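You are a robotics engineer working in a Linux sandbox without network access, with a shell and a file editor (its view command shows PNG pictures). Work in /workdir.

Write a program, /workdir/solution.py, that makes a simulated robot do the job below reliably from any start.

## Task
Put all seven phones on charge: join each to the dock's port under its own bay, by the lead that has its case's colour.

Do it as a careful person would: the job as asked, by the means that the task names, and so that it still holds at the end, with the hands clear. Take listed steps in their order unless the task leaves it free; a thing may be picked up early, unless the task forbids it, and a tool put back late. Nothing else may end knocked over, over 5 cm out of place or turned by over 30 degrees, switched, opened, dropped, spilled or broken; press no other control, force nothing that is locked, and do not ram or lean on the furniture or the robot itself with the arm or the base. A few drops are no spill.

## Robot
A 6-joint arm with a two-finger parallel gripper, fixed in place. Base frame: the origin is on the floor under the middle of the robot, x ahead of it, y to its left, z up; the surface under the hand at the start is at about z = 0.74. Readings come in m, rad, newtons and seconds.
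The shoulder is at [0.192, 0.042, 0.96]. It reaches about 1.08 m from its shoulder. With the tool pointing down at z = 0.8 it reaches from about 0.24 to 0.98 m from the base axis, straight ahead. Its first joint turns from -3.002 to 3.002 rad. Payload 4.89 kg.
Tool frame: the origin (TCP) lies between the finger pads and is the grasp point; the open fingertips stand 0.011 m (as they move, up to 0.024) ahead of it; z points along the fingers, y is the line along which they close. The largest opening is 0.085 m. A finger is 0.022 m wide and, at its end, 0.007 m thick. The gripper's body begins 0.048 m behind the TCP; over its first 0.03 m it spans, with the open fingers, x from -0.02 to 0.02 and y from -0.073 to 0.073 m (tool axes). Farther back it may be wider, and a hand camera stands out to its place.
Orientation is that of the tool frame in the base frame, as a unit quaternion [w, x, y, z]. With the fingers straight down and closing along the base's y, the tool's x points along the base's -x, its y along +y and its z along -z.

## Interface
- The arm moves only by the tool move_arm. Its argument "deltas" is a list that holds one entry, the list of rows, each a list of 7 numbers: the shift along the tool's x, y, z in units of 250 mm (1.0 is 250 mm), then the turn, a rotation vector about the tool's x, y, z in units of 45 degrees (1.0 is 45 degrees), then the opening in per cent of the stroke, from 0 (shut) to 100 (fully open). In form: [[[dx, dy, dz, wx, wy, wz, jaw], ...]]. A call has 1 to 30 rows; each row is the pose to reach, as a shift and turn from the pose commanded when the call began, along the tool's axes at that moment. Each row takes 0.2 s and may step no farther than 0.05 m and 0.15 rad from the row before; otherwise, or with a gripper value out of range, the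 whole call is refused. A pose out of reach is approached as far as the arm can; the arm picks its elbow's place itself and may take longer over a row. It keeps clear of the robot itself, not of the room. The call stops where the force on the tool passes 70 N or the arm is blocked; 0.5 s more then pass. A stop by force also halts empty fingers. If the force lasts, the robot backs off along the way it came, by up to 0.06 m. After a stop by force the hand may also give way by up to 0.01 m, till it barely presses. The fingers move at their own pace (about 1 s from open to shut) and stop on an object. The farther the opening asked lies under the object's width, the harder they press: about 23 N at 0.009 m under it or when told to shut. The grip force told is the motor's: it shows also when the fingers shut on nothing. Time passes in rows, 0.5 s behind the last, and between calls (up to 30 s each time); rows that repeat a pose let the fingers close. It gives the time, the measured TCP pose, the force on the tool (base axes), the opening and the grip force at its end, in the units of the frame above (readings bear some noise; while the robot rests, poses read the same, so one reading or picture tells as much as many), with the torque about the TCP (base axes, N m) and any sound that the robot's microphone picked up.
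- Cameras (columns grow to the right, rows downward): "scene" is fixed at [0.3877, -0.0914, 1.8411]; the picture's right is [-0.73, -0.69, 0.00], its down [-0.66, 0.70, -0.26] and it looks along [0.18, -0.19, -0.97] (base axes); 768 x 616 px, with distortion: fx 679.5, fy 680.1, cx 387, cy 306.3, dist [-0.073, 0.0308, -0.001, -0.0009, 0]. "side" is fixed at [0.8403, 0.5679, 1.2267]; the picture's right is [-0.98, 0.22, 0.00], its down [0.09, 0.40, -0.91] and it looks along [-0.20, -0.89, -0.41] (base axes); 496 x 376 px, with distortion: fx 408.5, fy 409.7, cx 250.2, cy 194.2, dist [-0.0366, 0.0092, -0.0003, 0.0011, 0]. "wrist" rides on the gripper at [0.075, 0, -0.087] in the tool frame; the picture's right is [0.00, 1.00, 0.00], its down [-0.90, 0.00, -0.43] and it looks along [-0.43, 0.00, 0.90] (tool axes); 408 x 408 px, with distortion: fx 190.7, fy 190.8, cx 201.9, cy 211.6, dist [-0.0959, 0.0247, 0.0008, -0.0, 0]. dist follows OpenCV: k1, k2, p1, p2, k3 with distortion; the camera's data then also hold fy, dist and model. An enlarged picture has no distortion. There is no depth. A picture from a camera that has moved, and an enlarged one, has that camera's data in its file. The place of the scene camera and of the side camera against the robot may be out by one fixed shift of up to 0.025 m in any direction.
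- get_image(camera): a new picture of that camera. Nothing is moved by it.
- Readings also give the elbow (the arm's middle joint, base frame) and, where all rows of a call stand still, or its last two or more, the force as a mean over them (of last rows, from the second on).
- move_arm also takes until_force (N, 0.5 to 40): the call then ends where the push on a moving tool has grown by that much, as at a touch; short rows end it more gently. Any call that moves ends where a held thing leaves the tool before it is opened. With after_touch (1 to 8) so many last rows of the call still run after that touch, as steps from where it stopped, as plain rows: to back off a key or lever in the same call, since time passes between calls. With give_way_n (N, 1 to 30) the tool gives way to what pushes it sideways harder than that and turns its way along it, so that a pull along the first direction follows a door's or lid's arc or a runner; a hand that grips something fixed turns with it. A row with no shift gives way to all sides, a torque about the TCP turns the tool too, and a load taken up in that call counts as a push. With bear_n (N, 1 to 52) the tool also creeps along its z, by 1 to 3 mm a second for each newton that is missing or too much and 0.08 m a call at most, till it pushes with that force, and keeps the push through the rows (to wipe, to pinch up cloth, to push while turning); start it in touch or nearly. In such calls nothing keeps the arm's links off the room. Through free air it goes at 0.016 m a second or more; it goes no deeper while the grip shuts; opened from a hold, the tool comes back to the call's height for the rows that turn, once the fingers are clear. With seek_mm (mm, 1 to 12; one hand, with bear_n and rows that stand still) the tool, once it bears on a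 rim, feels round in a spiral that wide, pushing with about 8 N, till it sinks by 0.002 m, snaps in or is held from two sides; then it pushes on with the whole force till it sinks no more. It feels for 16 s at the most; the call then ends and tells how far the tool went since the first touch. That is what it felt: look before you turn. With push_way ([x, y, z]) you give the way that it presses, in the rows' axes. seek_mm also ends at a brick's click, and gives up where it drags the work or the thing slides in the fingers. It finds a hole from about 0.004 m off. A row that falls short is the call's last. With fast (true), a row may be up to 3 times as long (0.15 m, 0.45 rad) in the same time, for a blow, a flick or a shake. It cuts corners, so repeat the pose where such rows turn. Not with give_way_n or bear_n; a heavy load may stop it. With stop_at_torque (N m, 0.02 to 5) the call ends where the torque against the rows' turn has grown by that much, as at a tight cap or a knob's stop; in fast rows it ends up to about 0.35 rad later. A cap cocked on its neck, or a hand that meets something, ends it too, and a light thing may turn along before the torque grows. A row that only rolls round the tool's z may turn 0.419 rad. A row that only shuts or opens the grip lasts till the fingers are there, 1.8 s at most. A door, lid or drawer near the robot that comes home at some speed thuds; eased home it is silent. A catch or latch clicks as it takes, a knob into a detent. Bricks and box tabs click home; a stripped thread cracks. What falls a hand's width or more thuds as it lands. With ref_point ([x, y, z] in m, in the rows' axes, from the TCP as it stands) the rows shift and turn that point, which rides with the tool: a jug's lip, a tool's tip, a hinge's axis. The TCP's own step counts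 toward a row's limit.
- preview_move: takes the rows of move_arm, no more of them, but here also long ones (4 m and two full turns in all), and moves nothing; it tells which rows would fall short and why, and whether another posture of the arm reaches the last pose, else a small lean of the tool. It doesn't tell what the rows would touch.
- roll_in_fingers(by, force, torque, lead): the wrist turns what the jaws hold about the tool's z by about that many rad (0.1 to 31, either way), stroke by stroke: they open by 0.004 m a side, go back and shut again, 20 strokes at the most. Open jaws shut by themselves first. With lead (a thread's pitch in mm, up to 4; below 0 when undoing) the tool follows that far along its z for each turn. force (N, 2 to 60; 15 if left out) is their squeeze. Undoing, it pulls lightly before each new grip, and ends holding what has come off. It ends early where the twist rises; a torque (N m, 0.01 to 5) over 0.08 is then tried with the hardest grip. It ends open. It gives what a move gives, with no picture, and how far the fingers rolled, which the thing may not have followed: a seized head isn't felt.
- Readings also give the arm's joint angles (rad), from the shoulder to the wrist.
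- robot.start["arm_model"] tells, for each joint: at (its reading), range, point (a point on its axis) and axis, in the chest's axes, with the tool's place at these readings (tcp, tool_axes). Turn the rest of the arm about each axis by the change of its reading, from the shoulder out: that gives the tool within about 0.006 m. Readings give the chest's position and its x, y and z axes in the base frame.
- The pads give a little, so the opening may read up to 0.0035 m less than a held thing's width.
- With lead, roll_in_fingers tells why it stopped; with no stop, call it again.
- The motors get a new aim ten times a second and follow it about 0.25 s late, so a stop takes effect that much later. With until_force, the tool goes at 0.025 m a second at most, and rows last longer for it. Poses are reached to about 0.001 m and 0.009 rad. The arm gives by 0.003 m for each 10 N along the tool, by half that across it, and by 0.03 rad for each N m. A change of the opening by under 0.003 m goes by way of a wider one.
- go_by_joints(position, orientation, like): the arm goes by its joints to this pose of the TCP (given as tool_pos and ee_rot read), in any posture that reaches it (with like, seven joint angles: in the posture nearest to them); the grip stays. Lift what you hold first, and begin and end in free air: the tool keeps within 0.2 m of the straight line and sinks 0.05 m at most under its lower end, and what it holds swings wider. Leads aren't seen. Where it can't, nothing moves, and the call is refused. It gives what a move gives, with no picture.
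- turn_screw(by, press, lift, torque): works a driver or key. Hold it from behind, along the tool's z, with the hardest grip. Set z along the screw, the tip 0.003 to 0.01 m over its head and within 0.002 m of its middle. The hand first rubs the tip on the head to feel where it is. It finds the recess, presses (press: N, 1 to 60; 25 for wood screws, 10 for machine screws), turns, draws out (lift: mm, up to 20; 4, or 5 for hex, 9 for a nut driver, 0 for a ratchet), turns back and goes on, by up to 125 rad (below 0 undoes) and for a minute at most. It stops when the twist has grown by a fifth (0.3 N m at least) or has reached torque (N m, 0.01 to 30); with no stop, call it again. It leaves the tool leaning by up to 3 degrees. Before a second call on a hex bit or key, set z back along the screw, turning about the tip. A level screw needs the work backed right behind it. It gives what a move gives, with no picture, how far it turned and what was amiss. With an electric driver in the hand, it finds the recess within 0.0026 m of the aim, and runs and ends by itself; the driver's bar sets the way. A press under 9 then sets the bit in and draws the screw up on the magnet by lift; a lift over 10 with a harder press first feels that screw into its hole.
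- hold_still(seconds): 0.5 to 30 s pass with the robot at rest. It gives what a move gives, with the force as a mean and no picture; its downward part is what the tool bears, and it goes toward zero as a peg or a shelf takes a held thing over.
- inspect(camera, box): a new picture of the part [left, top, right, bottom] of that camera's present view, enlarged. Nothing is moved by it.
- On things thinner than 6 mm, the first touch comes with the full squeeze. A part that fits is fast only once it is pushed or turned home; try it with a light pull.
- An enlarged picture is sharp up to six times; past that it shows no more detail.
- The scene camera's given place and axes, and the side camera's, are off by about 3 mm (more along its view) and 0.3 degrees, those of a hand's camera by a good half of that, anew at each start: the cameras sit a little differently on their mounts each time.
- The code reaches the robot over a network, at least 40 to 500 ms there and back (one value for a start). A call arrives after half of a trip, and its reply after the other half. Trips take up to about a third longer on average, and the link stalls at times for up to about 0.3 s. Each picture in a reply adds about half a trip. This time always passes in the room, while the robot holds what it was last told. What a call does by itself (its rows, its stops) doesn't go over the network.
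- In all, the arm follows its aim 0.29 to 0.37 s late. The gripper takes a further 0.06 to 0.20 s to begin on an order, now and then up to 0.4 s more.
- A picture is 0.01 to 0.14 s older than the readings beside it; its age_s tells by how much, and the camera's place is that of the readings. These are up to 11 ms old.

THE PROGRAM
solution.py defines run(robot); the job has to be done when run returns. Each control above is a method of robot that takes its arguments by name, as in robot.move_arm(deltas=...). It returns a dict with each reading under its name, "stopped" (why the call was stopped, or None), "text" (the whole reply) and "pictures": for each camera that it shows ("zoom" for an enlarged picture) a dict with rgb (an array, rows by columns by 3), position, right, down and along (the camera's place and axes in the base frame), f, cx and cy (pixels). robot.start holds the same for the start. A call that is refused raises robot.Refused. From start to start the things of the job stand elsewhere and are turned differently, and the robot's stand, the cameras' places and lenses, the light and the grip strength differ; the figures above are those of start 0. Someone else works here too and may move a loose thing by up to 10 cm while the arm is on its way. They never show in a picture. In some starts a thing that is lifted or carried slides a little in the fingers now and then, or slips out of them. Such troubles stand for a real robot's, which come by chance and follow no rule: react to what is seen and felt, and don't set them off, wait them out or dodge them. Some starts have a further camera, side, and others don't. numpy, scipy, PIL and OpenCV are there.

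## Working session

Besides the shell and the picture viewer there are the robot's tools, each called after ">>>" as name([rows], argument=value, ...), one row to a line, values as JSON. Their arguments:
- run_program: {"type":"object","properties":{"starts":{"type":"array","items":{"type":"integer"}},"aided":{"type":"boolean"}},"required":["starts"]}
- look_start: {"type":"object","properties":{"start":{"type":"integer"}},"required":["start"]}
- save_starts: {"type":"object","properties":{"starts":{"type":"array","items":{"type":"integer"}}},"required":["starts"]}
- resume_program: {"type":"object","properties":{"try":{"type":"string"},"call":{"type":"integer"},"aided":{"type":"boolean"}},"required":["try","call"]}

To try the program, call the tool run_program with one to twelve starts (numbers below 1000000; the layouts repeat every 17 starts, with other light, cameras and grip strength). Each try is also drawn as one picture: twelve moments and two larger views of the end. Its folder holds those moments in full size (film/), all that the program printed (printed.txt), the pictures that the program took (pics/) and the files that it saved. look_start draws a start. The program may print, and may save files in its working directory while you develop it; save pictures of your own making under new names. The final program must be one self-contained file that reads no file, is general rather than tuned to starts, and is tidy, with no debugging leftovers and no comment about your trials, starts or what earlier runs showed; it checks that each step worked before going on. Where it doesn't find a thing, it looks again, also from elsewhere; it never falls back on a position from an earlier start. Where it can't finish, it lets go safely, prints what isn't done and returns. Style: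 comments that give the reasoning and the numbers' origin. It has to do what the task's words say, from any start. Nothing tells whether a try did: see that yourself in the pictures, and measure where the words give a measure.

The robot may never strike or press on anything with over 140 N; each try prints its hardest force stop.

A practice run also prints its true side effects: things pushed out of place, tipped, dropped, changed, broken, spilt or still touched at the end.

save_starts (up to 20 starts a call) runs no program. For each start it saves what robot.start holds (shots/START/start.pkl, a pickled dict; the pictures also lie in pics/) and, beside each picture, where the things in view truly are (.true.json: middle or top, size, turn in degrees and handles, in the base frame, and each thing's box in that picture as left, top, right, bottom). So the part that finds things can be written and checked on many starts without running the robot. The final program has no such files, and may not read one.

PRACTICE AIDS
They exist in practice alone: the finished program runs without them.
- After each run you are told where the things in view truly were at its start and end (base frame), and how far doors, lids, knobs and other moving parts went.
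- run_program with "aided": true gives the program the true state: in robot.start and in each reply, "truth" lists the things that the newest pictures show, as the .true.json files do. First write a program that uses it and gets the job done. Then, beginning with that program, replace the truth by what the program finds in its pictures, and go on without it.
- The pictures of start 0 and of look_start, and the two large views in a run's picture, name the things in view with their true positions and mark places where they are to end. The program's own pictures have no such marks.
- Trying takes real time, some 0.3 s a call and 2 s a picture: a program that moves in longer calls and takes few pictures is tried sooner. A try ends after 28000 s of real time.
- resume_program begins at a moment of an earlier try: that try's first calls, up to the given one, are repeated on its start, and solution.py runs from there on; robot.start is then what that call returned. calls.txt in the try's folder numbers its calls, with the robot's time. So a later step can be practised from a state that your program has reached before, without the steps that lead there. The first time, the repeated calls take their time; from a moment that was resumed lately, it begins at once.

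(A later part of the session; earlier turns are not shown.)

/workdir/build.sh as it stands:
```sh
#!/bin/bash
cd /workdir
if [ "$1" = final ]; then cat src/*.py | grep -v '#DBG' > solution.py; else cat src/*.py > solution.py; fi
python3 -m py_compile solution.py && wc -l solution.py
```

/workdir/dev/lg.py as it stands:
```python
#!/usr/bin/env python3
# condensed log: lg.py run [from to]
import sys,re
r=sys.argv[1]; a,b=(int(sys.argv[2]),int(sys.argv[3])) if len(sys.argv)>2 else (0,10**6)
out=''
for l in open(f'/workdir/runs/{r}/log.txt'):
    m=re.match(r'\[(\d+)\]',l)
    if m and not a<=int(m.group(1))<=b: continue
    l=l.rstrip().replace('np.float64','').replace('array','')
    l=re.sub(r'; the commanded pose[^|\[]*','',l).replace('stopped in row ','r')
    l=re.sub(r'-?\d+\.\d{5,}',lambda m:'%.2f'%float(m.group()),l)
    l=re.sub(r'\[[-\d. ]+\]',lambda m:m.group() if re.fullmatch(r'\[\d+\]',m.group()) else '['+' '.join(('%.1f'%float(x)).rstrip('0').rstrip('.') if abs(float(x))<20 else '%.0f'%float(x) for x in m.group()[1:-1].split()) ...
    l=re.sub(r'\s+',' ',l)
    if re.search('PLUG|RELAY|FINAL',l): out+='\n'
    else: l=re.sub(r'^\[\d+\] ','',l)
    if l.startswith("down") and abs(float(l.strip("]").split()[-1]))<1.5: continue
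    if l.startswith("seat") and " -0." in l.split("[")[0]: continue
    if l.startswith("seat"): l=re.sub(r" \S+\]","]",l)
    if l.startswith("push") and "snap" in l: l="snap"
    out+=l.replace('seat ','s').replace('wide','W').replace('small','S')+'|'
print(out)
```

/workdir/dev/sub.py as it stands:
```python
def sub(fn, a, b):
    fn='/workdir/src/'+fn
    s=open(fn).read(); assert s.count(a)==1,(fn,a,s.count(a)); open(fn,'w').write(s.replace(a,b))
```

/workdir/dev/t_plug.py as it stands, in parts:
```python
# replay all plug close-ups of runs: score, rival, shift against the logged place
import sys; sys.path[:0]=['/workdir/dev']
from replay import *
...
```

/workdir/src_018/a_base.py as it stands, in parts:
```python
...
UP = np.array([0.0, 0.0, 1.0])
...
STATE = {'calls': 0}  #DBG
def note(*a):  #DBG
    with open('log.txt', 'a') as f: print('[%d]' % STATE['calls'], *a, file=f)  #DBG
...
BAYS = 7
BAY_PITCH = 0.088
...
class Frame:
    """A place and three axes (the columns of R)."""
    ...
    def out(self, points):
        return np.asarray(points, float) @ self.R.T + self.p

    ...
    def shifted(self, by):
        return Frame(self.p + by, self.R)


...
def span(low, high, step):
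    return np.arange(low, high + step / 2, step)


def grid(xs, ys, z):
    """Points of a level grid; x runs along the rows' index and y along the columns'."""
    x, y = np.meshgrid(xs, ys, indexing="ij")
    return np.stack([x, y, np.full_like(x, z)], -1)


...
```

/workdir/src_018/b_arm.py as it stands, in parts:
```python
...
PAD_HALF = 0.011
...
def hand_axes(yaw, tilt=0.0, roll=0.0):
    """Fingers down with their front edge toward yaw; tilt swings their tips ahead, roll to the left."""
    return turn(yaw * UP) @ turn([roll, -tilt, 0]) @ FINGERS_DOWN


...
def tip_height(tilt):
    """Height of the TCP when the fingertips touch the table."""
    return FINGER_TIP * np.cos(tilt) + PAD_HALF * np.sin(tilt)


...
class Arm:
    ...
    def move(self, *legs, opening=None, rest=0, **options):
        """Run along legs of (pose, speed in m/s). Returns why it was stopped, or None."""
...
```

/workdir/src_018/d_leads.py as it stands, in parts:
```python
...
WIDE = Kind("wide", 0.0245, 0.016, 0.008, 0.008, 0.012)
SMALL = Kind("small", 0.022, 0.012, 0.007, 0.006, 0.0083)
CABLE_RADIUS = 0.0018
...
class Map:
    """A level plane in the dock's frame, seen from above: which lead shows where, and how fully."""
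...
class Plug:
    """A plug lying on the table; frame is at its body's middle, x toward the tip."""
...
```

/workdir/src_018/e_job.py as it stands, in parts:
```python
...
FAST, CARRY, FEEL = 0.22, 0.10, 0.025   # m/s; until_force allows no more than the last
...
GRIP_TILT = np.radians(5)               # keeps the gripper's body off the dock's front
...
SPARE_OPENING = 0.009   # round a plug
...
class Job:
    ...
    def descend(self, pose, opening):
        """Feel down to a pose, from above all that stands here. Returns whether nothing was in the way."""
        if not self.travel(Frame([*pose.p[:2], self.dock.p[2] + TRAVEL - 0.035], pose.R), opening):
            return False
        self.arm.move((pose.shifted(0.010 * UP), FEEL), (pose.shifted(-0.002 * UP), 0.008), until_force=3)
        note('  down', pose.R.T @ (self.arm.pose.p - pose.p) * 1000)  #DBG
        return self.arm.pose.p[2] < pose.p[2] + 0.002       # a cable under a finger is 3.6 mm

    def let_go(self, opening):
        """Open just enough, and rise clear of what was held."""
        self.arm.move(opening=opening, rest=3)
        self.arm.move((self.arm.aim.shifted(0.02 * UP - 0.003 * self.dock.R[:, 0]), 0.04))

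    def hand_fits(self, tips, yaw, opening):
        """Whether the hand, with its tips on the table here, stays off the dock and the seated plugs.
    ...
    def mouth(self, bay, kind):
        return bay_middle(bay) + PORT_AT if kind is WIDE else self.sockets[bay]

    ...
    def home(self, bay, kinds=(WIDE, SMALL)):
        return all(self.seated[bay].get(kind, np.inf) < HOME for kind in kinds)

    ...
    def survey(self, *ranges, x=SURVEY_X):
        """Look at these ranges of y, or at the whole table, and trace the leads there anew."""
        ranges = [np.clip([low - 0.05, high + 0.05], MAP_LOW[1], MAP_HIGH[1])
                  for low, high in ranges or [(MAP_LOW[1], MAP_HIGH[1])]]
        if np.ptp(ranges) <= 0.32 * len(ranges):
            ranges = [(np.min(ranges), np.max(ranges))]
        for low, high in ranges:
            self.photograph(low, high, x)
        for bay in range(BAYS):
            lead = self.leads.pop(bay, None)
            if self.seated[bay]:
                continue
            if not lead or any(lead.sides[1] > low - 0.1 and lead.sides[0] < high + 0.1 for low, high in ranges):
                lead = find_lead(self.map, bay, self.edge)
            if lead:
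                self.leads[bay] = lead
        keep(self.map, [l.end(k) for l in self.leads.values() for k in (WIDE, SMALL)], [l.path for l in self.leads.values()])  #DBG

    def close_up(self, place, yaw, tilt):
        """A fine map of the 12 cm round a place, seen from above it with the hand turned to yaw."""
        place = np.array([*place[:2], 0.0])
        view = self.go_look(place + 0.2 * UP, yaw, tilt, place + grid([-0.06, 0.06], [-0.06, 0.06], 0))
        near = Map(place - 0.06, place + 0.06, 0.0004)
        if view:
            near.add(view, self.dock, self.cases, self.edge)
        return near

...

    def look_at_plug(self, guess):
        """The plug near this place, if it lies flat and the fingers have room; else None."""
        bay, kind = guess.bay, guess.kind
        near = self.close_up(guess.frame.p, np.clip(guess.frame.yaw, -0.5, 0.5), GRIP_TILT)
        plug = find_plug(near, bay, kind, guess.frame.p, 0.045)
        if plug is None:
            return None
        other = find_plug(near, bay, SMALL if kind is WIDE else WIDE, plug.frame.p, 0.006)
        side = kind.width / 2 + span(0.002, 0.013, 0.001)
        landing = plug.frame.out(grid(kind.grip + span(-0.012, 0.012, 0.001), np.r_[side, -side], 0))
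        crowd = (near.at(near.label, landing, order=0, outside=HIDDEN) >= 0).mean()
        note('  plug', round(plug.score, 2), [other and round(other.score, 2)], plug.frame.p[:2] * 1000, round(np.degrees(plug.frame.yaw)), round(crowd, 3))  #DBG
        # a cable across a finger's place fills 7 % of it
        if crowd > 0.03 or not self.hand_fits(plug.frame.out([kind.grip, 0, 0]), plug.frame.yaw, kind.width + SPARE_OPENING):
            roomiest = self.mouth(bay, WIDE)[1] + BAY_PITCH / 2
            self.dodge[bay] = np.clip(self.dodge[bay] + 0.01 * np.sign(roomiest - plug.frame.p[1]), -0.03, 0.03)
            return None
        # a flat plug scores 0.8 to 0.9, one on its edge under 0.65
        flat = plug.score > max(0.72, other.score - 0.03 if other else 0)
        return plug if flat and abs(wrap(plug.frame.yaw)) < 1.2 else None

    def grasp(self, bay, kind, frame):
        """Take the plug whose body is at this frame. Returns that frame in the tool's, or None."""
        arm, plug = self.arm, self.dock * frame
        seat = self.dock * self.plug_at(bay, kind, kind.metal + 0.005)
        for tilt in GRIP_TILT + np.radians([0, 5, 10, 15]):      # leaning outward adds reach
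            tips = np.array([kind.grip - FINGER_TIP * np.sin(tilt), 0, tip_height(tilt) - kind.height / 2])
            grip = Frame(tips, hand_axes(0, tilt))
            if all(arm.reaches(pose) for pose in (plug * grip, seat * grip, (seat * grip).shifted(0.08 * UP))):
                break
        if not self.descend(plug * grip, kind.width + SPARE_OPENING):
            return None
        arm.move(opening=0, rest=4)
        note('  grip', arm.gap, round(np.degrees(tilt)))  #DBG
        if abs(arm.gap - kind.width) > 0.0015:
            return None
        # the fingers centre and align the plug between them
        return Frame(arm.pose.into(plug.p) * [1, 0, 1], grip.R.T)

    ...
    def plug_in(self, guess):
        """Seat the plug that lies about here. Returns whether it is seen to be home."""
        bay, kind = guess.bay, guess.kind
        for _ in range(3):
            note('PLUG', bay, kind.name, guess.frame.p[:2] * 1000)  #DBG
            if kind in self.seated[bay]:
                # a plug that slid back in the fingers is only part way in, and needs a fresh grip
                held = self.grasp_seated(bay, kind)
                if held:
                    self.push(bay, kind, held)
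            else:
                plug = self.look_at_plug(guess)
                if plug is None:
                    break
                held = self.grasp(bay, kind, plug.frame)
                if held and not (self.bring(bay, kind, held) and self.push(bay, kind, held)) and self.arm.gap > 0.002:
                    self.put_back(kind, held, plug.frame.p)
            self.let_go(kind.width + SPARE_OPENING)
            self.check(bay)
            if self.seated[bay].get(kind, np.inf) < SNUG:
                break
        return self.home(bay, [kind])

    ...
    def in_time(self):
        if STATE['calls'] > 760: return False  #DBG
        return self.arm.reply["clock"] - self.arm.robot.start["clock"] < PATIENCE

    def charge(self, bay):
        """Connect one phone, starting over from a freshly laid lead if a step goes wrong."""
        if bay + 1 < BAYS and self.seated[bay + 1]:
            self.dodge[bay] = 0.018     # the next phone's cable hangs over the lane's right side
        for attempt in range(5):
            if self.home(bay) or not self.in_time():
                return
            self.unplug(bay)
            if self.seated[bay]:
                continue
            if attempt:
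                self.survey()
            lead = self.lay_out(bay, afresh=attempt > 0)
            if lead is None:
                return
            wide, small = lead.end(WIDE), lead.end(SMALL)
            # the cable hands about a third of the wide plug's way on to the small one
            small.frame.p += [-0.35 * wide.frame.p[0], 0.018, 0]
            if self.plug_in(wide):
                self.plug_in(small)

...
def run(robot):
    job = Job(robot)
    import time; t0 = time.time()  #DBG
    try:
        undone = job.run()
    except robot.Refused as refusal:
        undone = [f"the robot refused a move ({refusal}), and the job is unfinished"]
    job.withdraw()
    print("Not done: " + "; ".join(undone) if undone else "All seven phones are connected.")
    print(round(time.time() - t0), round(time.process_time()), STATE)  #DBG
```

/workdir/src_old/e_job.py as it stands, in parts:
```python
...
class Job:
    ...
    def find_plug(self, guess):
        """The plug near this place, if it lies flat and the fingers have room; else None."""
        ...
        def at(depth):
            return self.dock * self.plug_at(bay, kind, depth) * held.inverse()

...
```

```bash
cd /workdir; cat > /tmp/p.py <<'EOF'
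import sys; sys.path[:0]=['/workdir/dev']
from sub import sub
s=open('/workdir/src/e_job.py').read()
a=s.index('    def look_at_plug(self, guess):'); b=s.index('    def grasp(self, bay, kind, frame):')
s=s[:a]+'''    def room_at(self, near, plug, along, width):
        """Whether fingers that are open round this width can come down so far along the plug's axis."""
        side = width / 2 + span(0.002, 0.013, 0.001)
        landing = plug.frame.out(grid(along + span(-0.012, 0.012, 0.001), np.r_[side, -side], 0))
        crowd = (near.at(near.label, landing, order=0, outside=plug.bay) >= 0).mean()
        note('  room', round(along * 1000), round(crowd, 3))  #DBG
        # a cable across a finger's place fills 7 % of it
        return crowd < 0.03 and self.hand_fits(plug.frame.out([along, 0, 0]), plug.frame.yaw, width + SPARE_OPENING)

    def fetch(self, near, plug):
        """Slide a hemmed-in plug to where it has most room, held by either end or just behind it.

        Returns that place, or None if the fingers can't get at it anywhere.
        """
        arm, kind = self.arm, plug.kind
        behind = -kind.length / 2 - PAD_HALF
        holds = ([(along, kind.width) for along in (0.0, -0.011, 0.005, -0.016, 0.010, 0.015)]
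                 + [(behind - by, 2 * CABLE_RADIUS) for by in (0.002, 0.006, 0.010, 0.014)])
        along, width = next((hold for hold in holds if self.room_at(near, plug, *hold)), (None, None))
        if along is None:
            return None
        # the wide plug before its port; the small one midway between two ports, ahead of their cables' bends
        place = self.mouth(plug.bay, WIDE) + ([-0.07, 0, 0] if kind is WIDE else [-0.04, BAY_PITCH / 2, 0])
        goal = Plug(plug.bay, kind, place, 0.0, 0.0)
        grip = Frame([along, 0, tip_height(0) - kind.height / 2], hand_axes(0))
        if self.descend(self.dock * plug.frame * grip, width + SPARE_OPENING):
            arm.move(opening=0, rest=3)
            note('  fetch', arm.gap)  #DBG
            arm.move((arm.aim.shifted(0.003 * UP), 0.01))
            arm.move(((self.dock * goal.frame * grip).shifted(0.001 * UP), FEEL), until_force=4)
        self.let_go(width + SPARE_OPENING)
        return goal

    def get_at_plug(self, guess):
        """The plug near this place, lying flat and with room for the fingers; else None."""
        bay, kind = guess.bay, guess.kind
        for may_fetch in (True, True, False):
            near = self.close_up(guess.frame.p, np.clip(guess.frame.yaw, -0.5, 0.5), GRIP_TILT)
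            plug = find_plug(near, bay, kind, guess.frame.p, 0.045)
            if plug is None:
                return None
            other = find_plug(near, bay, SMALL if kind is WIDE else WIDE, plug.frame.p, 0.006)
            note('  plug', round(plug.score, 2), [other and round(other.score, 2)], plug.frame.p[:2] * 1000, round(np.degrees(plug.frame.yaw)))  #DBG
            if plug.score < max(0.6, other.score - 0.03 if other else 0) or abs(plug.frame.yaw) > 1.4:
                return None
            if self.room_at(near, plug, kind.grip, kind.width):
                # a flat plug scores 0.8 to 0.9, one on its edge under 0.65
                return plug if plug.score > 0.72 else None
            guess = may_fetch and self.fetch(near, plug)
            if not guess:
                return None

'''+s[b:]
open('/workdir/src/e_job.py','w').write(s)
sub('e_job.py','plug = self.look_at_plug(guess)\n                if plug is None:\n                    break\n','guess = plug = self.get_at_plug(guess)\n                if plug is None:\n                    break\n')
sub('e_job.py','''        if bay + 1 < BAYS and self.seated[bay + 1]:
            self.dodge[bay] = 0.018     # the next phone's cable hangs over the lane's right side
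        for attempt in range(5):
            if self.home(bay) or not self.in_time():
                return
''','''        # a seated lead in the next bay hangs over the lane's right side
        squeezed = 0.018 if any(self.seated[bay + 1:bay + 2]) else 0
        # a wavy lead falls the same way each time, so each new attempt is from another place
        for attempt, dodge in enumerate((0, 0, -0.015, 0.015, -0.03)):
            if self.home(bay) or not self.in_time():
                return
            self.dodge[bay] = squeezed + dodge
            self.dodge[bay] += STATE.get('dodge', [0] * 7)[bay] * (not attempt)  #DBG
''')
sub('e_job.py','near = Map(place - 0.06, place + 0.06, 0.0004)','near = Map(place - 0.08, place + 0.08, 0.0004)')
sub('e_job.py','''"""A fine map of the 12 cm round a place,''','''"""A fine map of what is round a place,''')
sub('e_job.py','''            for bay in range(BAYS):
                self.charge(bay)
''','''            for bay in range(BAYS):
                self.charge(bay)
                if bay == STATE.get('upto'): return ['dbg']  #DBG
''')
EOF
python3 /tmp/p.py; grep -n "look_at_plug\|guess = plug" src/*.py; ./build.sh
```

```text
src/e_job.py:549:                guess = plug = self.get_at_plug(guess)
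1434 solution.py
```

```bash
cd /workdir; cat > /tmp/p.py <<'EOF'
import sys; sys.path[:0]=['/workdir/dev']
from sub import sub
sub('e_job.py','''    import time; t0 = time.time()  #DBG
''','''    import time; t0 = time.time()  #DBG
    stress(job)  #DBG
''')
EOF
python3 /tmp/p.py; cat > src/z_stress.py <<'EOF'
def stress(job):  #DBG
    rng = np.random.default_rng(int(np.asarray(job.arm.robot.start['pictures']['wrist']['rgb']).sum()))  #DBG
    STATE['dodge'] = rng.choice([-0.03, -0.02, 0.025, 0.04], 7); STATE['dodge'][2] = 0  #DBG
    STATE['upto'] = 4  #DBG
    note('stress', STATE)  #DBG
EOF
./build.sh
```

```text
1440 solution.py
```

>>> run_program(starts=[53,19,36,2,47,48,39,42,43,44])

```text
start 53: the program ran to its end; ended at 1847 s after 642 calls; force stops 0; side effects: none; picture: runs/019_start53/film.png
truly, at the start (base frame, m): green charging lead middle [0.611, -0.112, 0.742]; green wide plug middle [0.632, -0.213, 0.744], turned -156.0 degrees; green small plug middle [0.672, -0.195, 0.743], turned -156.0 degrees; orange charging lead middle [0.77, -0.077, 0.742]; orange wide plug middle [0.865, -0.117, 0.744], turned -101.0 degrees; orange small plug middle [0.873, -0.074, 0.743], turned -101.0 degrees; purple charging lead middle [0.679, -0.166, 0.742]; purple wide plug middle [0.71, -0.261, 0.744], turned -105.0 degrees; purple small plug middle [0.721, -0.218, 0.743], turned -105.0 degrees; white charging lead middle [0.473, -0.289, 0.742]; white wide plug middle [0.564, -0.338, 0.744], turned -106.0 degrees; white small plug middle [0.576, -0.295, 0.743], turned -106.0 degrees; red charging lead middle [0.604, -0.248, 0.742]; red wide plug middle [0.63, -0.348, 0.744], turned -153.0 degrees; red small plug middle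 [0.669, -0.328, 0.743], turned -153.0 degrees; blue charging lead middle [0.374, -0.623, 0.742]
truly, at the end (base frame, m): green charging lead middle [0.807, -0.095, 0.764]; green wide plug middle [0.862, -0.178, 0.764], turned -135.0 degrees; green small plug middle [0.882, -0.155, 0.799], turned -135.0 degrees; orange charging lead middle [0.75, -0.152, 0.764]; orange wide plug middle [0.8, -0.24, 0.764], turned -135.0 degrees; orange small plug middle [0.82, -0.218, 0.799], turned -135.0 degrees; purple charging lead middle [0.737, -0.214, 0.769]; purple wide plug middle [0.738, -0.302, 0.764], turned -135.0 degrees; purple small plug middle [0.758, -0.28, 0.799], turned -135.0 degrees; white charging lead middle [0.62, -0.282, 0.764]; white wide plug middle [0.676, -0.365, 0.764], turned -135.0 degrees; white small plug middle [0.696, -0.342, 0.799], turned -135.0 degrees; red charging lead middle [0.557, -0.344, 0.764]; red wide plug middle [0.613, -0.427, 0.764], turned -135.0 degrees; red small plug middle [0.633, -0.405, 0.799], turned -135.0 degrees; blue charging lead middle [0.374, -0.623, 0.742]
Not done: dbg
2491 103 {'calls': 642, 'dodge': array([ 0.03, -0.03,  0.  , -0.03, -0.03, -0.03,  0.03]), 'upto': 4}

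start 19: the program ran to its end; ended at 1291 s after 437 calls; force stops 0; side effects: none; picture: runs/019_start19/film.png
truly, at the start (base frame, m): green charging lead middle [0.611, -0.112, 0.742]; green wide plug middle [0.632, -0.213, 0.744], turned -156.0 degrees; green small plug middle [0.672, -0.195, 0.743], turned -156.0 degrees; orange charging lead middle [0.77, -0.077, 0.742]; orange wide plug middle [0.865, -0.117, 0.744], turned -101.0 degrees; orange small plug middle [0.873, -0.074, 0.743], turned -101.0 degrees; purple charging lead middle [0.679, -0.166, 0.742]; purple wide plug middle [0.71, -0.261, 0.744], turned -105.0 degrees; purple small plug middle [0.721, -0.218, 0.743], turned -105.0 degrees; white charging lead middle [0.473, -0.289, 0.742]; white wide plug middle [0.564, -0.338, 0.744], turned -106.0 degrees; white small plug middle [0.576, -0.295, 0.743], turned -106.0 degrees; red charging lead middle [0.604, -0.248, 0.742]; red wide plug middle [0.63, -0.348, 0.744], turned -153.0 degrees; red small plug middle [0.669, -0.328, 0.743], turned -153.0 degrees; blue charging lead middle [0.374, -0.623, 0.742]
truly, at the end (base frame, m): green charging lead middle [0.807, -0.095, 0.764]; green wide plug middle [0.862, -0.178, 0.764], turned -135.0 degrees; green small plug middle [0.883, -0.155, 0.799], turned -135.0 degrees; orange charging lead middle [0.747, -0.153, 0.763]; orange wide plug middle [0.799, -0.24, 0.763], turned -133.0 degrees; orange small plug middle [0.82, -0.217, 0.799], turned -136.0 degrees; purple charging lead middle [0.734, -0.213, 0.768]; purple wide plug middle [0.738, -0.302, 0.764], turned -135.0 degrees; purple small plug middle [0.758, -0.28, 0.799], turned -135.0 degrees; white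 charging lead middle [0.621, -0.281, 0.763]; white wide plug middle [0.676, -0.364, 0.764], turned -135.0 degrees; white small plug middle [0.696, -0.342, 0.799], turned -135.0 degrees; red charging lead middle [0.557, -0.344, 0.765]; red wide plug middle [0.613, -0.427, 0.764], turned -135.0 degrees; red small plug middle [0.634, -0.404, 0.799], turned -135.0 degrees; blue charging lead middle [0.374, -0.623, 0.742]
Not done: dbg
1765 71 {'calls': 437, 'dodge': array([ 0.04, -0.02,  0.  , -0.03,  0.03, -0.03, -0.03]), 'upto': 4}

start 36: the program ran to its end; ended at 1373 s after 543 calls; force stops 0; side effects: none; picture: runs/019_start36/film.png
truly, at the start (base frame, m): green charging lead middle [0.611, -0.112, 0.742]; green wide plug middle [0.632, -0.213, 0.744], turned -156.0 degrees; green small plug middle [0.672, -0.195, 0.743], turned -156.0 degrees; orange charging lead middle [0.77, -0.076, 0.742]; orange wide plug middle [0.865, -0.117, 0.744], turned -101.0 degrees; orange small plug middle [0.873, -0.073, 0.743], turned -101.0 degrees; purple charging lead middle [0.679, -0.166, 0.742]; purple wide plug middle [0.71, -0.261, 0.744], turned -105.0 degrees; purple small plug middle [0.721, -0.218, 0.743], turned -105.0 degrees; white charging lead middle [0.473, -0.288, 0.742]; white wide plug middle [0.564, -0.337, 0.744], turned -106.0 degrees; white small plug middle [0.576, -0.295, 0.743], turned -106.0 degrees; red charging lead middle [0.604, -0.248, 0.742]; red wide plug middle [0.63, -0.348, 0.744], turned -153.0 degrees; red small plug middle [0.669, -0.328, 0.743], turned -153.0 degrees; blue charging lead middle [0.374, -0.623, 0.742]
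truly, at the end (base frame, m): green charging lead middle [0.807, -0.094, 0.764]; green wide plug middle [0.863, -0.177, 0.764], turned -135.0 degrees; green small plug middle [0.882, -0.155, 0.799], turned -135.0 degrees; orange charging lead middle [0.744, -0.156, 0.764]; orange wide plug middle [0.8, -0.24, 0.764], turned -135.0 degrees; orange small plug middle [0.82, -0.217, 0.799], turned -135.0 degrees; purple charging lead middle [0.176, -0.641, 0.742]; purple wide plug middle [0.209, -0.725, 0.744], turned -80.0 degrees; purple small plug middle [0.251, -0.672, 0.743], turned -81.0 degrees; white charging lead middle [0.619, -0.282, 0.764]; white wide plug middle [0.676, -0.364, 0.764], turned -135.0 degrees; white small plug middle [0.696, -0.342, 0.799], turned -135.0 degrees; red charging lead middle [0.557, -0.344, 0.765]; red wide plug middle [0.613, -0.427, 0.764], turned -135.0 degrees; red small plug middle [0.633, -0.404, 0.799], turned -135.0 degrees; blue charging lead middle [0.374, -0.623, 0.742]
Not done: dbg
2030 88 {'calls': 543, 'dodge': array([-0.02, -0.02,  0.  ,  0.03, -0.03,  0.04, -0.03]), 'upto': 4}

start 2: the program ran to its end; ended at 802 s after 302 calls; force stops 0; side effects: none; picture: runs/019_start2/film.png
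truly, at the start (base frame, m): green charging lead middle [0.611, -0.112, 0.742]; green wide plug middle [0.632, -0.213, 0.744], turned -156.0 degrees; green small plug middle [0.672, -0.195, 0.743], turned -156.0 degrees; orange charging lead middle [0.77, -0.077, 0.742]; orange wide plug middle [0.865, -0.117, 0.744], turned -101.0 degrees; orange small plug middle [0.873, -0.074, 0.743], turned -101.0 degrees; purple charging lead middle [0.679, -0.166, 0.742]; purple wide plug middle [0.71, -0.261, 0.744], turned -105.0 degrees; purple small plug middle [0.721, -0.218, 0.743], turned -105.0 degrees; white charging lead middle [0.473, -0.289, 0.742]; white wide plug middle [0.564, -0.338, 0.744], turned -106.0 degrees; white small plug middle [0.576, -0.295, 0.743], turned -106.0 degrees; red charging lead middle [0.604, -0.248, 0.742]; red wide plug middle [0.63, -0.348, 0.744], turned -153.0 degrees; red small plug middle [0.669, -0.328, 0.743], turned -153.0 degrees; blue charging lead middle [0.374, -0.623, 0.742]
truly, at the end (base frame, m): green charging lead middle [0.807, -0.095, 0.764]; green wide plug middle [0.862, -0.178, 0.764], turned -135.0 degrees; green small plug middle [0.883, -0.155, 0.799], turned -135.0 degrees; orange charging lead middle [0.744, -0.154, 0.772]; orange wide plug middle [0.8, -0.24, 0.764], turned -135.0 degrees; orange small plug middle [0.82, -0.218, 0.799], turned -135.0 degrees; purple charging lead middle [0.741, -0.212, 0.766]; purple wide plug middle [0.738, -0.302, 0.764], turned -135.0 degrees; purple small plug middle [0.758, -0.28, 0.799], turned -135.0 degrees; white charging lead middle [0.618, -0.283, 0.763]; white wide plug middle [0.675, -0.364, 0.763], turned -135.0 degrees; white small plug middle [0.696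, -0.342, 0.799], turned -135.0 degrees; red charging lead middle [0.556, -0.345, 0.763]; red wide plug middle [0.613, -0.426, 0.763], turned -135.0 degrees; red small plug middle [0.633, -0.405, 0.799], turned -135.0 degrees; blue charging lead middle [0.374, -0.623, 0.742]
Not done: dbg
1188 51 {'calls': 302, 'dodge': array([ 0.04, -0.03,  0.  , -0.03, -0.02, -0.03,  0.04]), 'upto': 4}

start 47: the program ran to its end; ended at 748 s after 277 calls; force stops 0; side effects: none; picture: runs/019_start47/film.png
truly, at the start (base frame, m): green charging lead middle [0.676, -0.219, 0.742]; green wide plug middle [0.745, -0.295, 0.744], turned -125.0 degrees; green small plug middle [0.77, -0.259, 0.743], turned -125.0 degrees; orange charging lead middle [0.887, -0.019, 0.742]; orange wide plug middle [0.909, -0.12, 0.744], turned -155.0 degrees; orange small plug middle [0.949, -0.102, 0.743], turned -155.0 degrees; purple charging lead middle [0.709, -0.093, 0.742]; purple wide plug middle [0.754, -0.186, 0.744], turned -142.0 degrees; purple small plug middle [0.788, -0.159, 0.743], turned -142.0 degrees; white charging lead middle [0.516, -0.304, 0.742]; white wide plug middle [0.571, -0.392, 0.744], turned -136.0 degrees; white small plug middle [0.602, -0.361, 0.743], turned -136.0 degrees; red charging lead middle [0.61, -0.307, 0.742]; red wide plug middle [0.681, -0.381, 0.744], turned -124.0 degrees; red small plug middle [0.706, -0.345, 0.743], turned -124.0 degrees; blue charging lead middle [0.411, -0.501, 0.742]
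truly, at the end (base frame, m): green charging lead middle [0.843, -0.129, 0.764]; green wide plug middle [0.898, -0.213, 0.764], turned -135.0 degrees; green small plug middle [0.918, -0.19, 0.799], turned -135.0 degrees; orange charging lead middle [0.78, -0.191, 0.765]; orange wide plug middle [0.836, -0.275, 0.764], turned -135.0 degrees; orange small plug middle [0.856, -0.252, 0.799], turned -135.0 degrees; purple charging lead middle [0.719, -0.252, 0.764]; purple wide plug middle [0.774, -0.337, 0.764], turned -135.0 degrees; purple small plug middle [0.794, -0.315, 0.799], turned -135.0 degrees; white charging lead middle [0.655, -0.317, 0.764]; white wide plug middle [0.711, -0.399, 0.764], turned -135.0 degrees; white small plug middle [0.732, -0.377, 0.799], turned -135.0 degrees; red charging lead middle [0.592, -0.379, 0.764]; red wide plug middle [0.649, -0.462, 0.764], turned -135.0 degrees; red small plug middle [0.669, -0.439, 0.799], turned -135.0 degrees; blue charging lead middle [0.411, -0.501, 0.742]
Not done: dbg
1075 50 {'calls': 277, 'dodge': array([ 0.04,  0.03,  0.  ,  0.03, -0.02,  0.03,  0.03]), 'upto': 4}

start 48: the program ran to its end; ended at 953 s after 359 calls; force stops 0; side effects: none; picture: runs/019_start48/film.png
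truly, at the start (base frame, m): green charging lead middle [0.639, -0.155, 0.742]; green wide plug middle [0.687, -0.246, 0.744], turned -140.0 degrees; green small plug middle [0.721, -0.217, 0.743], turned -140.0 degrees; orange charging lead middle [0.708, 0.006, 0.742]; orange wide plug middle [0.773, -0.075, 0.744], turned -129.0 degrees; orange small plug middle [0.8, -0.041, 0.743], turned -129.0 degrees; purple charging lead middle [0.528, -0.105, 0.74]; purple wide plug middle [0.603, -0.181, 0.744], turned -125.0 degrees; purple small plug middle [0.619, -0.142, 0.744], turned -128.0 degrees; white charging lead middle [0.532, -0.301, 0.743]; white wide plug middle [0.582, -0.392, 0.744], turned -142.0 degrees; white small plug middle [0.613, -0.363, 0.744], turned -140.0 degrees; red charging lead middle [0.569, -0.273, 0.743]; red wide plug middle [0.648, -0.338, 0.744], turned -118.0 degrees; red small plug middle [0.67, -0.3, 0.743], turned -118.0 degrees; blue charging lead middle [0.365, -0.284, 0.742]
truly, at the end (base frame, m): green charging lead middle [0.802, -0.101, 0.761]; green wide plug middle [0.862, -0.177, 0.763], turned -135.0 degrees; green small plug middle [0.882, -0.155, 0.799], turned -135.0 degrees; orange charging lead middle [0.745, -0.156, 0.764]; orange wide plug middle [0.8, -0.24, 0.764], turned -135.0 degrees; orange small plug middle [0.82, -0.218, 0.799], turned -135.0 degrees; purple charging lead middle [0.683, -0.217, 0.768]; purple wide plug middle [0.738, -0.302, 0.763], turned -135.0 degrees; purple small plug middle [0.758, -0.28, 0.799], turned -135.0 degrees; white charging lead middle [0.621, -0.28, 0.762]; white wide plug middle [0.675, -0.364, 0.763], turned -135.0 degrees; white small plug middle [0.696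, -0.342, 0.799], turned -135.0 degrees; red charging lead middle [0.554, -0.348, 0.764]; red wide plug middle [0.614, -0.427, 0.764], turned -135.0 degrees; red small plug middle [0.633, -0.404, 0.799], turned -135.0 degrees; blue charging lead middle [0.341, -0.438, 0.742]
Not done: dbg
1333 65 {'calls': 359, 'dodge': array([ 0.04,  0.04,  0.  , -0.02,  0.03,  0.03,  0.04]), 'upto': 4}

start 39: the program ran to its end; ended at 885 s after 325 calls; force stops 0; side effects: none; picture: runs/019_start39/film.png
truly, at the start (base frame, m): green charging lead middle [0.554, -0.104, 0.743]; green wide plug middle [0.565, -0.209, 0.744], turned -167.0 degrees; green small plug middle [0.592, -0.194, 0.744], turned -171.0 degrees; orange charging lead middle [0.811, -0.037, 0.742]; orange wide plug middle [0.88, -0.114, 0.744], turned -126.0 degrees; orange small plug middle [0.906, -0.078, 0.743], turned -126.0 degrees; purple charging lead middle [0.621, -0.139, 0.744]; purple wide plug middle [0.655, -0.236, 0.744], turned -151.0 degrees; purple small plug middle [0.693, -0.214, 0.743], turned -149.0 degrees; white charging lead middle [0.468, -0.295, 0.742]; white wide plug middle [0.497, -0.394, 0.744], turned -151.0 degrees; white small plug middle [0.536, -0.372, 0.743], turned -151.0 degrees; red charging lead middle [0.518, -0.213, 0.742]; red wide plug middle [0.578, -0.286, 0.744], turned -143.0 degrees; red small plug middle [0.613, -0.259, 0.743], turned -143.0 degrees; blue charging lead middle [0.317, -0.476, 0.742]
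truly, at the end (base frame, m): green charging lead middle [0.736, -0.094, 0.763]; green wide plug middle [0.792, -0.177, 0.764], turned -135.0 degrees; green small plug middle [0.812, -0.155, 0.799], turned -135.0 degrees; orange charging lead middle [0.674, -0.156, 0.764]; orange wide plug middle [0.729, -0.24, 0.764], turned -135.0 degrees; orange small plug middle [0.75, -0.217, 0.799], turned -135.0 degrees; purple charging lead middle [0.611, -0.219, 0.765]; purple wide plug middle [0.667, -0.302, 0.764], turned -135.0 degrees; purple small plug middle [0.687, -0.28, 0.799], turned -135.0 degrees; white charging lead middle [0.549, -0.281, 0.764]; white wide plug middle [0.605, -0.364, 0.764], turned -135.0 degrees; white small plug middle [0.625, -0.342, 0.799], turned -135.0 degrees; red charging lead middle [0.471, -0.367, 0.765]; red wide plug middle [0.543, -0.426, 0.764], turned -135.0 degrees; red small plug middle [0.563, -0.404, 0.799], turned -135.0 degrees; blue charging lead middle [0.317, -0.476, 0.742]
Not done: dbg
1280 56 {'calls': 325, 'dodge': array([ 0.03,  0.03,  0.  , -0.02,  0.04, -0.03,  0.04]), 'upto': 4}

start 42: the program ran to its end; ended at 1105 s after 361 calls; force stops 0; side effects: none; picture: runs/019_start42/film.png
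truly, at the start (base frame, m): green charging lead middle [0.685, -0.202, 0.742]; green wide plug middle [0.757, -0.276, 0.744], turned -123.0 degrees; green small plug middle [0.781, -0.239, 0.743], turned -123.0 degrees; orange charging lead middle [0.927, -0.097, 0.742]; orange wide plug middle [1.015, -0.152, 0.744], turned -110.0 degrees; orange small plug middle [1.029, -0.111, 0.743], turned -110.0 degrees; purple charging lead middle [0.749, -0.093, 0.742]; purple wide plug middle [0.802, -0.182, 0.744], turned -137.0 degrees; purple small plug middle [0.834, -0.152, 0.743], turned -137.0 degrees; white charging lead middle [0.517, -0.29, 0.742]; white wide plug middle [0.588, -0.365, 0.744], turned -124.0 degrees; white small plug middle [0.612, -0.328, 0.743], turned -124.0 degrees; red charging lead middle [0.617, -0.293, 0.742]; red wide plug middle [0.68, -0.377, 0.744], turned -125.0 degrees; red small plug middle [0.706, -0.341, 0.743], turned -125.0 degrees; blue charging lead middle [0.392, -0.499, 0.742]
truly, at the end (base frame, m): green charging lead middle [0.842, -0.13, 0.764]; green wide plug middle [0.898, -0.213, 0.764], turned -135.0 degrees; green small plug middle [0.918, -0.191, 0.799], turned -135.0 degrees; orange charging lead middle [0.78, -0.191, 0.764]; orange wide plug middle [0.835, -0.275, 0.764], turned -135.0 degrees; orange small plug middle [0.855, -0.253, 0.799], turned -135.0 degrees; purple charging lead middle [0.718, -0.254, 0.764]; purple wide plug middle [0.773, -0.338, 0.764], turned -135.0 degrees; purple small plug middle [0.793, -0.315, 0.799], turned -135.0 degrees; white charging lead middle [0.655, -0.317, 0.764]; white wide plug middle [0.711, -0.4, 0.764], turned -135.0 degrees; white small plug middle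 [0.731, -0.378, 0.799], turned -135.0 degrees; red charging lead middle [0.601, -0.373, 0.764]; red wide plug middle [0.649, -0.462, 0.764], turned -135.0 degrees; red small plug middle [0.669, -0.44, 0.799], turned -135.0 degrees; blue charging lead middle [0.392, -0.499, 0.742]
Not done: dbg
1528 64 {'calls': 361, 'dodge': array([-0.02, -0.03,  0.  ,  0.04,  0.03,  0.04,  0.04]), 'upto': 4}

start 43: the program ran to its end; ended at 698 s after 283 calls; force stops 0; side effects: none; picture: runs/019_start43/film.png
truly, at the start (base frame, m): green charging lead middle [0.336, -0.389, 0.742]; green wide plug middle [0.41, -0.46, 0.744], turned -121.0 degrees; green small plug middle [0.433, -0.422, 0.743], turned -121.0 degrees; orange charging lead middle [0.696, -0.267, 0.742]; orange wide plug middle [0.717, -0.369, 0.744], turned -156.0 degrees; orange small plug middle [0.757, -0.351, 0.743], turned -156.0 degrees; purple charging lead middle [0.475, -0.369, 0.742]; purple wide plug middle [0.54, -0.449, 0.744], turned -128.0 degrees; purple small plug middle [0.567, -0.414, 0.743], turned -128.0 degrees; white charging lead middle [0.285, -0.491, 0.743]; white wide plug middle [0.305, -0.593, 0.744], turned -156.0 degrees; white small plug middle [0.344, -0.574, 0.743], turned -157.0 degrees; red charging lead middle [0.282, -0.46, 0.744]; red wide plug middle [0.362, -0.526, 0.744], turned -116.0 degrees; red small plug middle [0.382, -0.487, 0.743], turned -121.0 degrees; blue charging lead middle [0.09, -0.781, 0.742]
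truly, at the end (base frame, m): green charging lead middle [0.559, -0.343, 0.764]; green wide plug middle [0.615, -0.425, 0.764], turned -135.0 degrees; green small plug middle [0.635, -0.403, 0.799], turned -135.0 degrees; orange charging lead middle [0.497, -0.404, 0.764]; orange wide plug middle [0.553, -0.487, 0.764], turned -135.0 degrees; orange small plug middle [0.572, -0.466, 0.799], turned -135.0 degrees; purple charging lead middle [0.435, -0.466, 0.764]; purple wide plug middle [0.49, -0.55, 0.764], turned -135.0 degrees; purple small plug middle [0.511, -0.527, 0.799], turned -135.0 degrees; white charging lead middle [0.374, -0.528, 0.764]; white wide plug middle [0.428, -0.612, 0.764], turned -135.0 degrees; white small plug middle [0.448, -0.59, 0.799], turned -135.0 degrees; red charging lead middle [0.309, -0.592, 0.764]; red wide plug middle [0.366, -0.674, 0.764], turned -135.0 degrees; red small plug middle [0.386, -0.652, 0.799], turned -135.0 degrees; blue charging lead middle [0.09, -0.781, 0.742]
Not done: dbg
1017 50 {'calls': 283, 'dodge': array([-0.02,  0.03,  0.  ,  0.04,  0.03,  0.04,  0.03]), 'upto': 4}

start 44: the program ran to its end; ended at 1030 s after 416 calls; force stops 0; side effects: none; picture: runs/019_start44/film.png
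truly, at the start (base frame, m): green charging lead middle [0.618, -0.124, 0.742]; green wide plug middle [0.657, -0.22, 0.744], turned -146.0 degrees; green small plug middle [0.693, -0.195, 0.743], turned -146.0 degrees; orange charging lead middle [0.7, 0.002, 0.742]; orange wide plug middle [0.78, -0.063, 0.744], turned -117.0 degrees; orange small plug middle [0.8, -0.023, 0.743], turned -117.0 degrees; purple charging lead middle [0.741, -0.106, 0.742]; purple wide plug middle [0.833, -0.154, 0.744], turned -105.0 degrees; purple small plug middle [0.844, -0.111, 0.743], turned -105.0 degrees; white charging lead middle [0.475, -0.251, 0.743]; white wide plug middle [0.557, -0.314, 0.744], turned -115.0 degrees; white small plug middle [0.575, -0.274, 0.744], turned -116.0 degrees; red charging lead middle [0.55, -0.256, 0.742]; red wide plug middle [0.623, -0.329, 0.744], turned -122.0 degrees; red small plug middle [0.647, -0.292, 0.743], turned -122.0 degrees; blue charging lead middle [0.368, -0.408, 0.743]
truly, at the end (base frame, m): green charging lead middle [0.797, -0.112, 0.763]; green wide plug middle [0.861, -0.177, 0.764], turned -134.0 degrees; green small plug middle [0.882, -0.155, 0.799], turned -135.0 degrees; orange charging lead middle [0.745, -0.156, 0.765]; orange wide plug middle [0.8, -0.24, 0.764], turned -135.0 degrees; orange small plug middle [0.82, -0.217, 0.799], turned -135.0 degrees; purple charging lead middle [0.683, -0.218, 0.765]; purple wide plug middle [0.738, -0.302, 0.764], turned -135.0 degrees; purple small plug middle [0.758, -0.28, 0.799], turned -135.0 degrees; white charging lead middle [0.62, -0.281, 0.764]; white wide plug middle [0.675, -0.364, 0.764], turned -135.0 degrees; white small plug middle [0.696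, -0.342, 0.799], turned -135.0 degrees; red charging lead middle [0.557, -0.344, 0.765]; red wide plug middle [0.613, -0.427, 0.764], turned -135.0 degrees; red small plug middle [0.633, -0.405, 0.799], turned -135.0 degrees; blue charging lead middle [0.368, -0.408, 0.743]
Not done: dbg
1514 71 {'calls': 416, 'dodge': array([-0.03,  0.04,  0.  , -0.03,  0.03,  0.04, -0.03]), 'upto': 4}
```

```bash
cd /workdir; for r in 53 19; do echo == $r; python3 dev/lg.py 019_start$r | grep -E "RELAY 2|PLUG 2|fetch|UNPLUG|>" | sed -E 's/under \[\] //; s/\|pinch [0-9.]+//; s/room (-?[0-9]+) /r\1:/g' | cut -c1-330; done
```

```text
== 53
[77] RELAY 2 for 1 from [-179 162] to -260 385 True|cable 0 0.83 [-0 0.6]|laid [-79 4 -41] [-155 -66 -86] 385 [-76 32] v0|
[119] UNPLUG 1 W|down [0.7 -0.8 2]|grip 0.0163 5|> None | pop | [0.9 -0.1 -0.6] []|s1 W 0.06 [-11]|
[185] RELAY 2 for 2 from [-252 -241] to 48 385 True|cable 18 0.83 [-0.6 0.6]|laid [-117 -46 38] [-154 36 57] 381 [-67 46] v0|
[199] RELAY 2 for 2 from [-275 24] to 48 381 False|cable 0 0.82 [-1.8 -0]|laid [-113 -54 32] [-130 18 38] 381 [-71 39] v0|
[211] PLUG 2 W [-113 -6.1]|plug 0.92 [(0.71)] [-114 -2.7] 50|r-4:0.0|grip 0.016 5|snap|s2 W 0.92 [1.4]|
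[222] PLUG 2 S [-90 84]|plug 0.9 [(0.71)] [-77 83] 7|r-6:0.053|r0:0.103|r-11:0.017|fetch 0.0123|plug 0.82 [(0.68)] [-43 92] -45|r-6:0.098|r0:0.108|r-11:0.115|r5:0.103|r-16:0.143|r10:0.102|r15:0.102|r-24:0.133|r-28:0.123|r-32:0.097|r-36:0.087|
[233] UNPLUG 2 W|grip 0.0161 5|> None | pop | [-0.4 0.7 -0.3] []|
[250] RELAY 2 for 2 from [-132 166] to 48 385 False|cable 6 0.79 [-0.6 1.8]|laid [-117 -53 40] [-135 17 47] 385 [-74 32] v0|
[262] RELAY 2 for 2 from [-266 38] to 48 385 False|cable 0 0.83 [-1.2 -0]|laid [-116 -59 38] [-125 18 39] 381 [-78 39] v-12|
[274] PLUG 2 W [-116 -10.9]|plug 0.92 [(0.71)] [-118 -7.3] 57|r-4:0.0|grip 0.0161 5|snap|s2 W 0.92 [1]|
[285] PLUG 2 S [-84 84]|plug 0.86 [(0.67)] [-76 86] 8|r-6:0.105|r0:0.155|r-11:0.06|r5:0.165|r-16:0.023|fetch 0.0123|plug 0.82 [(0.68)] [-47 95] -31|r-6:0.105|r0:0.11|r-11:0.097|r5:0.103|r-16:0.132|r10:0.103|r15:0.097|r-24:0.158|r-28:0.147|r-32:0.115|r-36:0.09|
[296] UNPLUG 2 W|down [-0.1 0.1 3]|grip 0.0161 5|> None | pop | [0.6 0 0.9] []|s2 S 0.11 [-6.8]|
[313] RELAY 2 for 2 from [-156 129] to 33 385 False|cable -15 0.72 [-0.6 1.2]|laid [-147 -58 25] [-138 27 38] 385 [-71 61] v-12|
[325] RELAY 2 for 2 from [-273 60] to 33 385 False|cable 0 0.81 [-0.6 0.6]|laid [-122 -52 39] [-125 34 46] 385 [-71 52] v-12|
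[337] PLUG 2 W [-122 -18.9]|plug 0.92 [(0.71)] [-122 -20] 43|r-4:0.0|down [0.1 -0.4 -4.1]|
[345] PLUG 2 W [-122 -20]|plug 0.92 [(0.71)] [-121 -20] 43|r-4:0.0|grip 0.0161 5|snap|s2 W 0.92 [1.2]|
[356] PLUG 2 S [-82 85]|plug 0.85 [(0.72)] [-74 87] 10|r-6:0.175|r0:0.167|r-11:0.145|r5:0.133|r-16:0.103|r10:0.157|r15:0.147|r-24:0.06|r-28:0.092|r-32:0.092|r-36:0.092|
[358] UNPLUG 2 W|down [-1.7 -0.7 2.7]|grip 0.0163 5|> None | pop | [0 0.1 0.1] []|
[375] RELAY 2 for 2 from [-204 128] to 63 381 False|cable 0 0.81 [-0.6 1.2]|laid [-116 -48 29] [-128 32 39] 381 [-64 51] v-12|
[387] RELAY 2 for 2 from [-260 72] to 63 381 False|cable 0 0.81 [-0.6 0.6]|laid [-120 -52 26] [-129 34 43] 381 [-67 52] v-12|
[399] PLUG 2 W [-120 10.8]|plug 0.92 [(0.71)] [-122 14.7] 45|r-4:0.0|grip 0.016 5|snap|s2 W 0.92 [1]|
[410] PLUG 2 S [-87 115]|plug 0.82 [(0.65)] [-70 138] 52|r-6:0.12|r0:0.123|r-11:0.09|r5:0.117|r-16:0.037|r10:0.108|r15:0.115|r-24:0.072|r-28:0.127|r-32:0.172|r-36:0.185|
[412] UNPLUG 2 W|grip 0.0159 5|> None | pop | [0 0.4 -0.3] []|
[429] RELAY 2 for 2 from [-199 99] to 18 381 False|cable 0 0.84 [-1.2 0.6]|laid [-113 -44 29] [-126 36 48] 385 [-60 51] v-12|
[441] RELAY 2 for 2 from [-259 29] to 18 385 False|cable 0 0.82 [-1.2 -0]|laid [-113 -33 44] [-127 37 50] 385 [-54 51] v-12|
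[453] PLUG 2 W [-113 -15.2]|plug 0.92 [(0.72)] [-112 -17.1] 47|r-4:0.0|grip 0.016 5|snap|s2 W 0.92 [1]|
[464] PLUG 2 S [-88 73]|plug 0.92 [(0.73)] [-81 66] -17|r-6:0.0|grip 0.0123 5|snap|s2 W 0.91 [1]|s2 S 0.92 [1.4]|
[500] UNPLUG 3 W|down [-0.4 0.7 2]|grip 0.0161 5|> None | pop | [0.2 0.3 -0.3] []|s3 W 0.2 [-7.2]|
[590] UNPLUG 4 W|grip 0.016 5|> None | pop | [-0.3 0.6 0.7] []|
== 19
[77] RELAY 2 for 1 from [-178 162] to -260 385 True|cable 0 0.81 [-0 0.6]|laid [-79 6 -38] [-160 -69 -84] 385 [-79 30] v0|
[117] PLUG 1 S [-61 157]|plug 0.92 [(0.73)] [-39 162] -21|r-6:0.073|r0:0.113|r-11:0.028|fetch 0.0124|plug 0.92 [(0.73)] [-37 190] 0|r-6:0.0|grip 0.0124 5|snap|s1 W 0.92 [0.2]|s1 S 0.91 [0.8]|
[152] RELAY 2 for 2 from [-232 -230] to 48 385 True|cable -6 0.84 [-0 -0]|laid [-152 -70 28] [-135 11 39] 381 [-85 44] v-22|
[166] RELAY 2 for 2 from [-267 81] to -260 381 False|cable 15 0.84 [-0 -0]|laid [-123 -18 57] [-153 62 66] 385 [-44 72] v-22|
[194] RELAY 2 for 2 from [-271 -260] to 48 381 True|cable 0 0.84 [-1.2 -0]|laid [-115 -31 33] [-130 40 40] 381 [-49 61] v-22|
[208] PLUG 2 W [-115 16.9]|plug 0.92 [(0.71)] [-118 19.8] 52|r-4:0.0|grip 0.0162 5|snap|s2 W 0.92 [1]|
[219] PLUG 2 S [-89 106]|plug 0.84 [(0.73)] [-69 109] 32|r-6:0.102|r0:0.1|r-11:0.102|r5:0.053|r-16:0.113|r10:0.0|fetch 0.0124|plug 0.92 [(0.72)] [-39 102] 0|r-6:0.082|r0:0.007|fetch 0.0124|plug 0.92 [(0.72)] [-39 103] 0|r-6:0.077|
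[239] UNPLUG 2 W|down [0.2 0.6 2.9]|grip 0.0161 5|> None | pop | [0.2 0.4 0.2] []|s2 S 0.04 [-11]|
[256] RELAY 2 for 2 from [-150 162] to 48 385 False|cable 3 0.74 [-0 1.2]|laid [-110 -18 47] [-132 42 42] 385 [-40 57] v-1|
[268] RELAY 2 for 2 from [-260 59] to 48 385 False|cable 0 0.83 [-0.6 0.6]|laid [-113 -51 39] [-131 28 48] 385 [-70 42] v-1|
[280] PLUG 2 W [-113 -2.6]|plug 0.92 [(0.71)] [-113 -3.7] 44|r-4:0.0|grip 0.0163 5|snap|s2 W 0.92 [0.8]|
[291] PLUG 2 S [-91 94]|plug 0.79 [(0.67)] [-73 92] 17|r-6:0.137|r0:0.11|r-11:0.177|r5:0.143|r-16:0.182|r10:0.118|r15:0.103|r-24:0.098|r-28:0.102|r-32:0.09|r-36:0.088|
[293] UNPLUG 2 W|down [-1.1 -0.5 1.7]|grip 0.016 5|> None | pop | [0.5 0 0.2] []|
[310] RELAY 2 for 2 from [-200 112] to 33 385 False|cable 0 0.82 [-0.6 -0]|laid [-115 -56 26] [-129 26 42] 381 [-71 43] v-1|
[322] RELAY 2 for 2 from [-260 33] to 33 381 False|cable 0 0.82 [-0.6 -0]|laid [-112 -51 35] [-131 20 38] 381 [-70 41] v-1|
[334] PLUG 2 W [-112 -18.2]|plug 0.92 [(0.71)] [-115 -17] 49|r-4:0.0|grip 0.0163 5|snap|s2 W 0.92 [0.8]|
[345] PLUG 2 S [-91 71]|plug 0.92 [(0.73)] [-86 66] -21|r-6:0.0|grip 0.0121 5|snap|s2 W 0.91 [0.8]|s2 S 0.92 [1.2]|
[379] PLUG 3 S [-63 -14]|plug 0.9 [(0.7)] [-38 -6.2] -16|r-6:0.0|r0:0.0|r-11:0.0|fetch 0.0124|plug 0.9 [(0.69)] [-40 14.5] -1|r-6:0.0|grip 0.0125 5|snap|s3 W 0.9 [1.2]|s3 S 0.9 [1.6]|
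```

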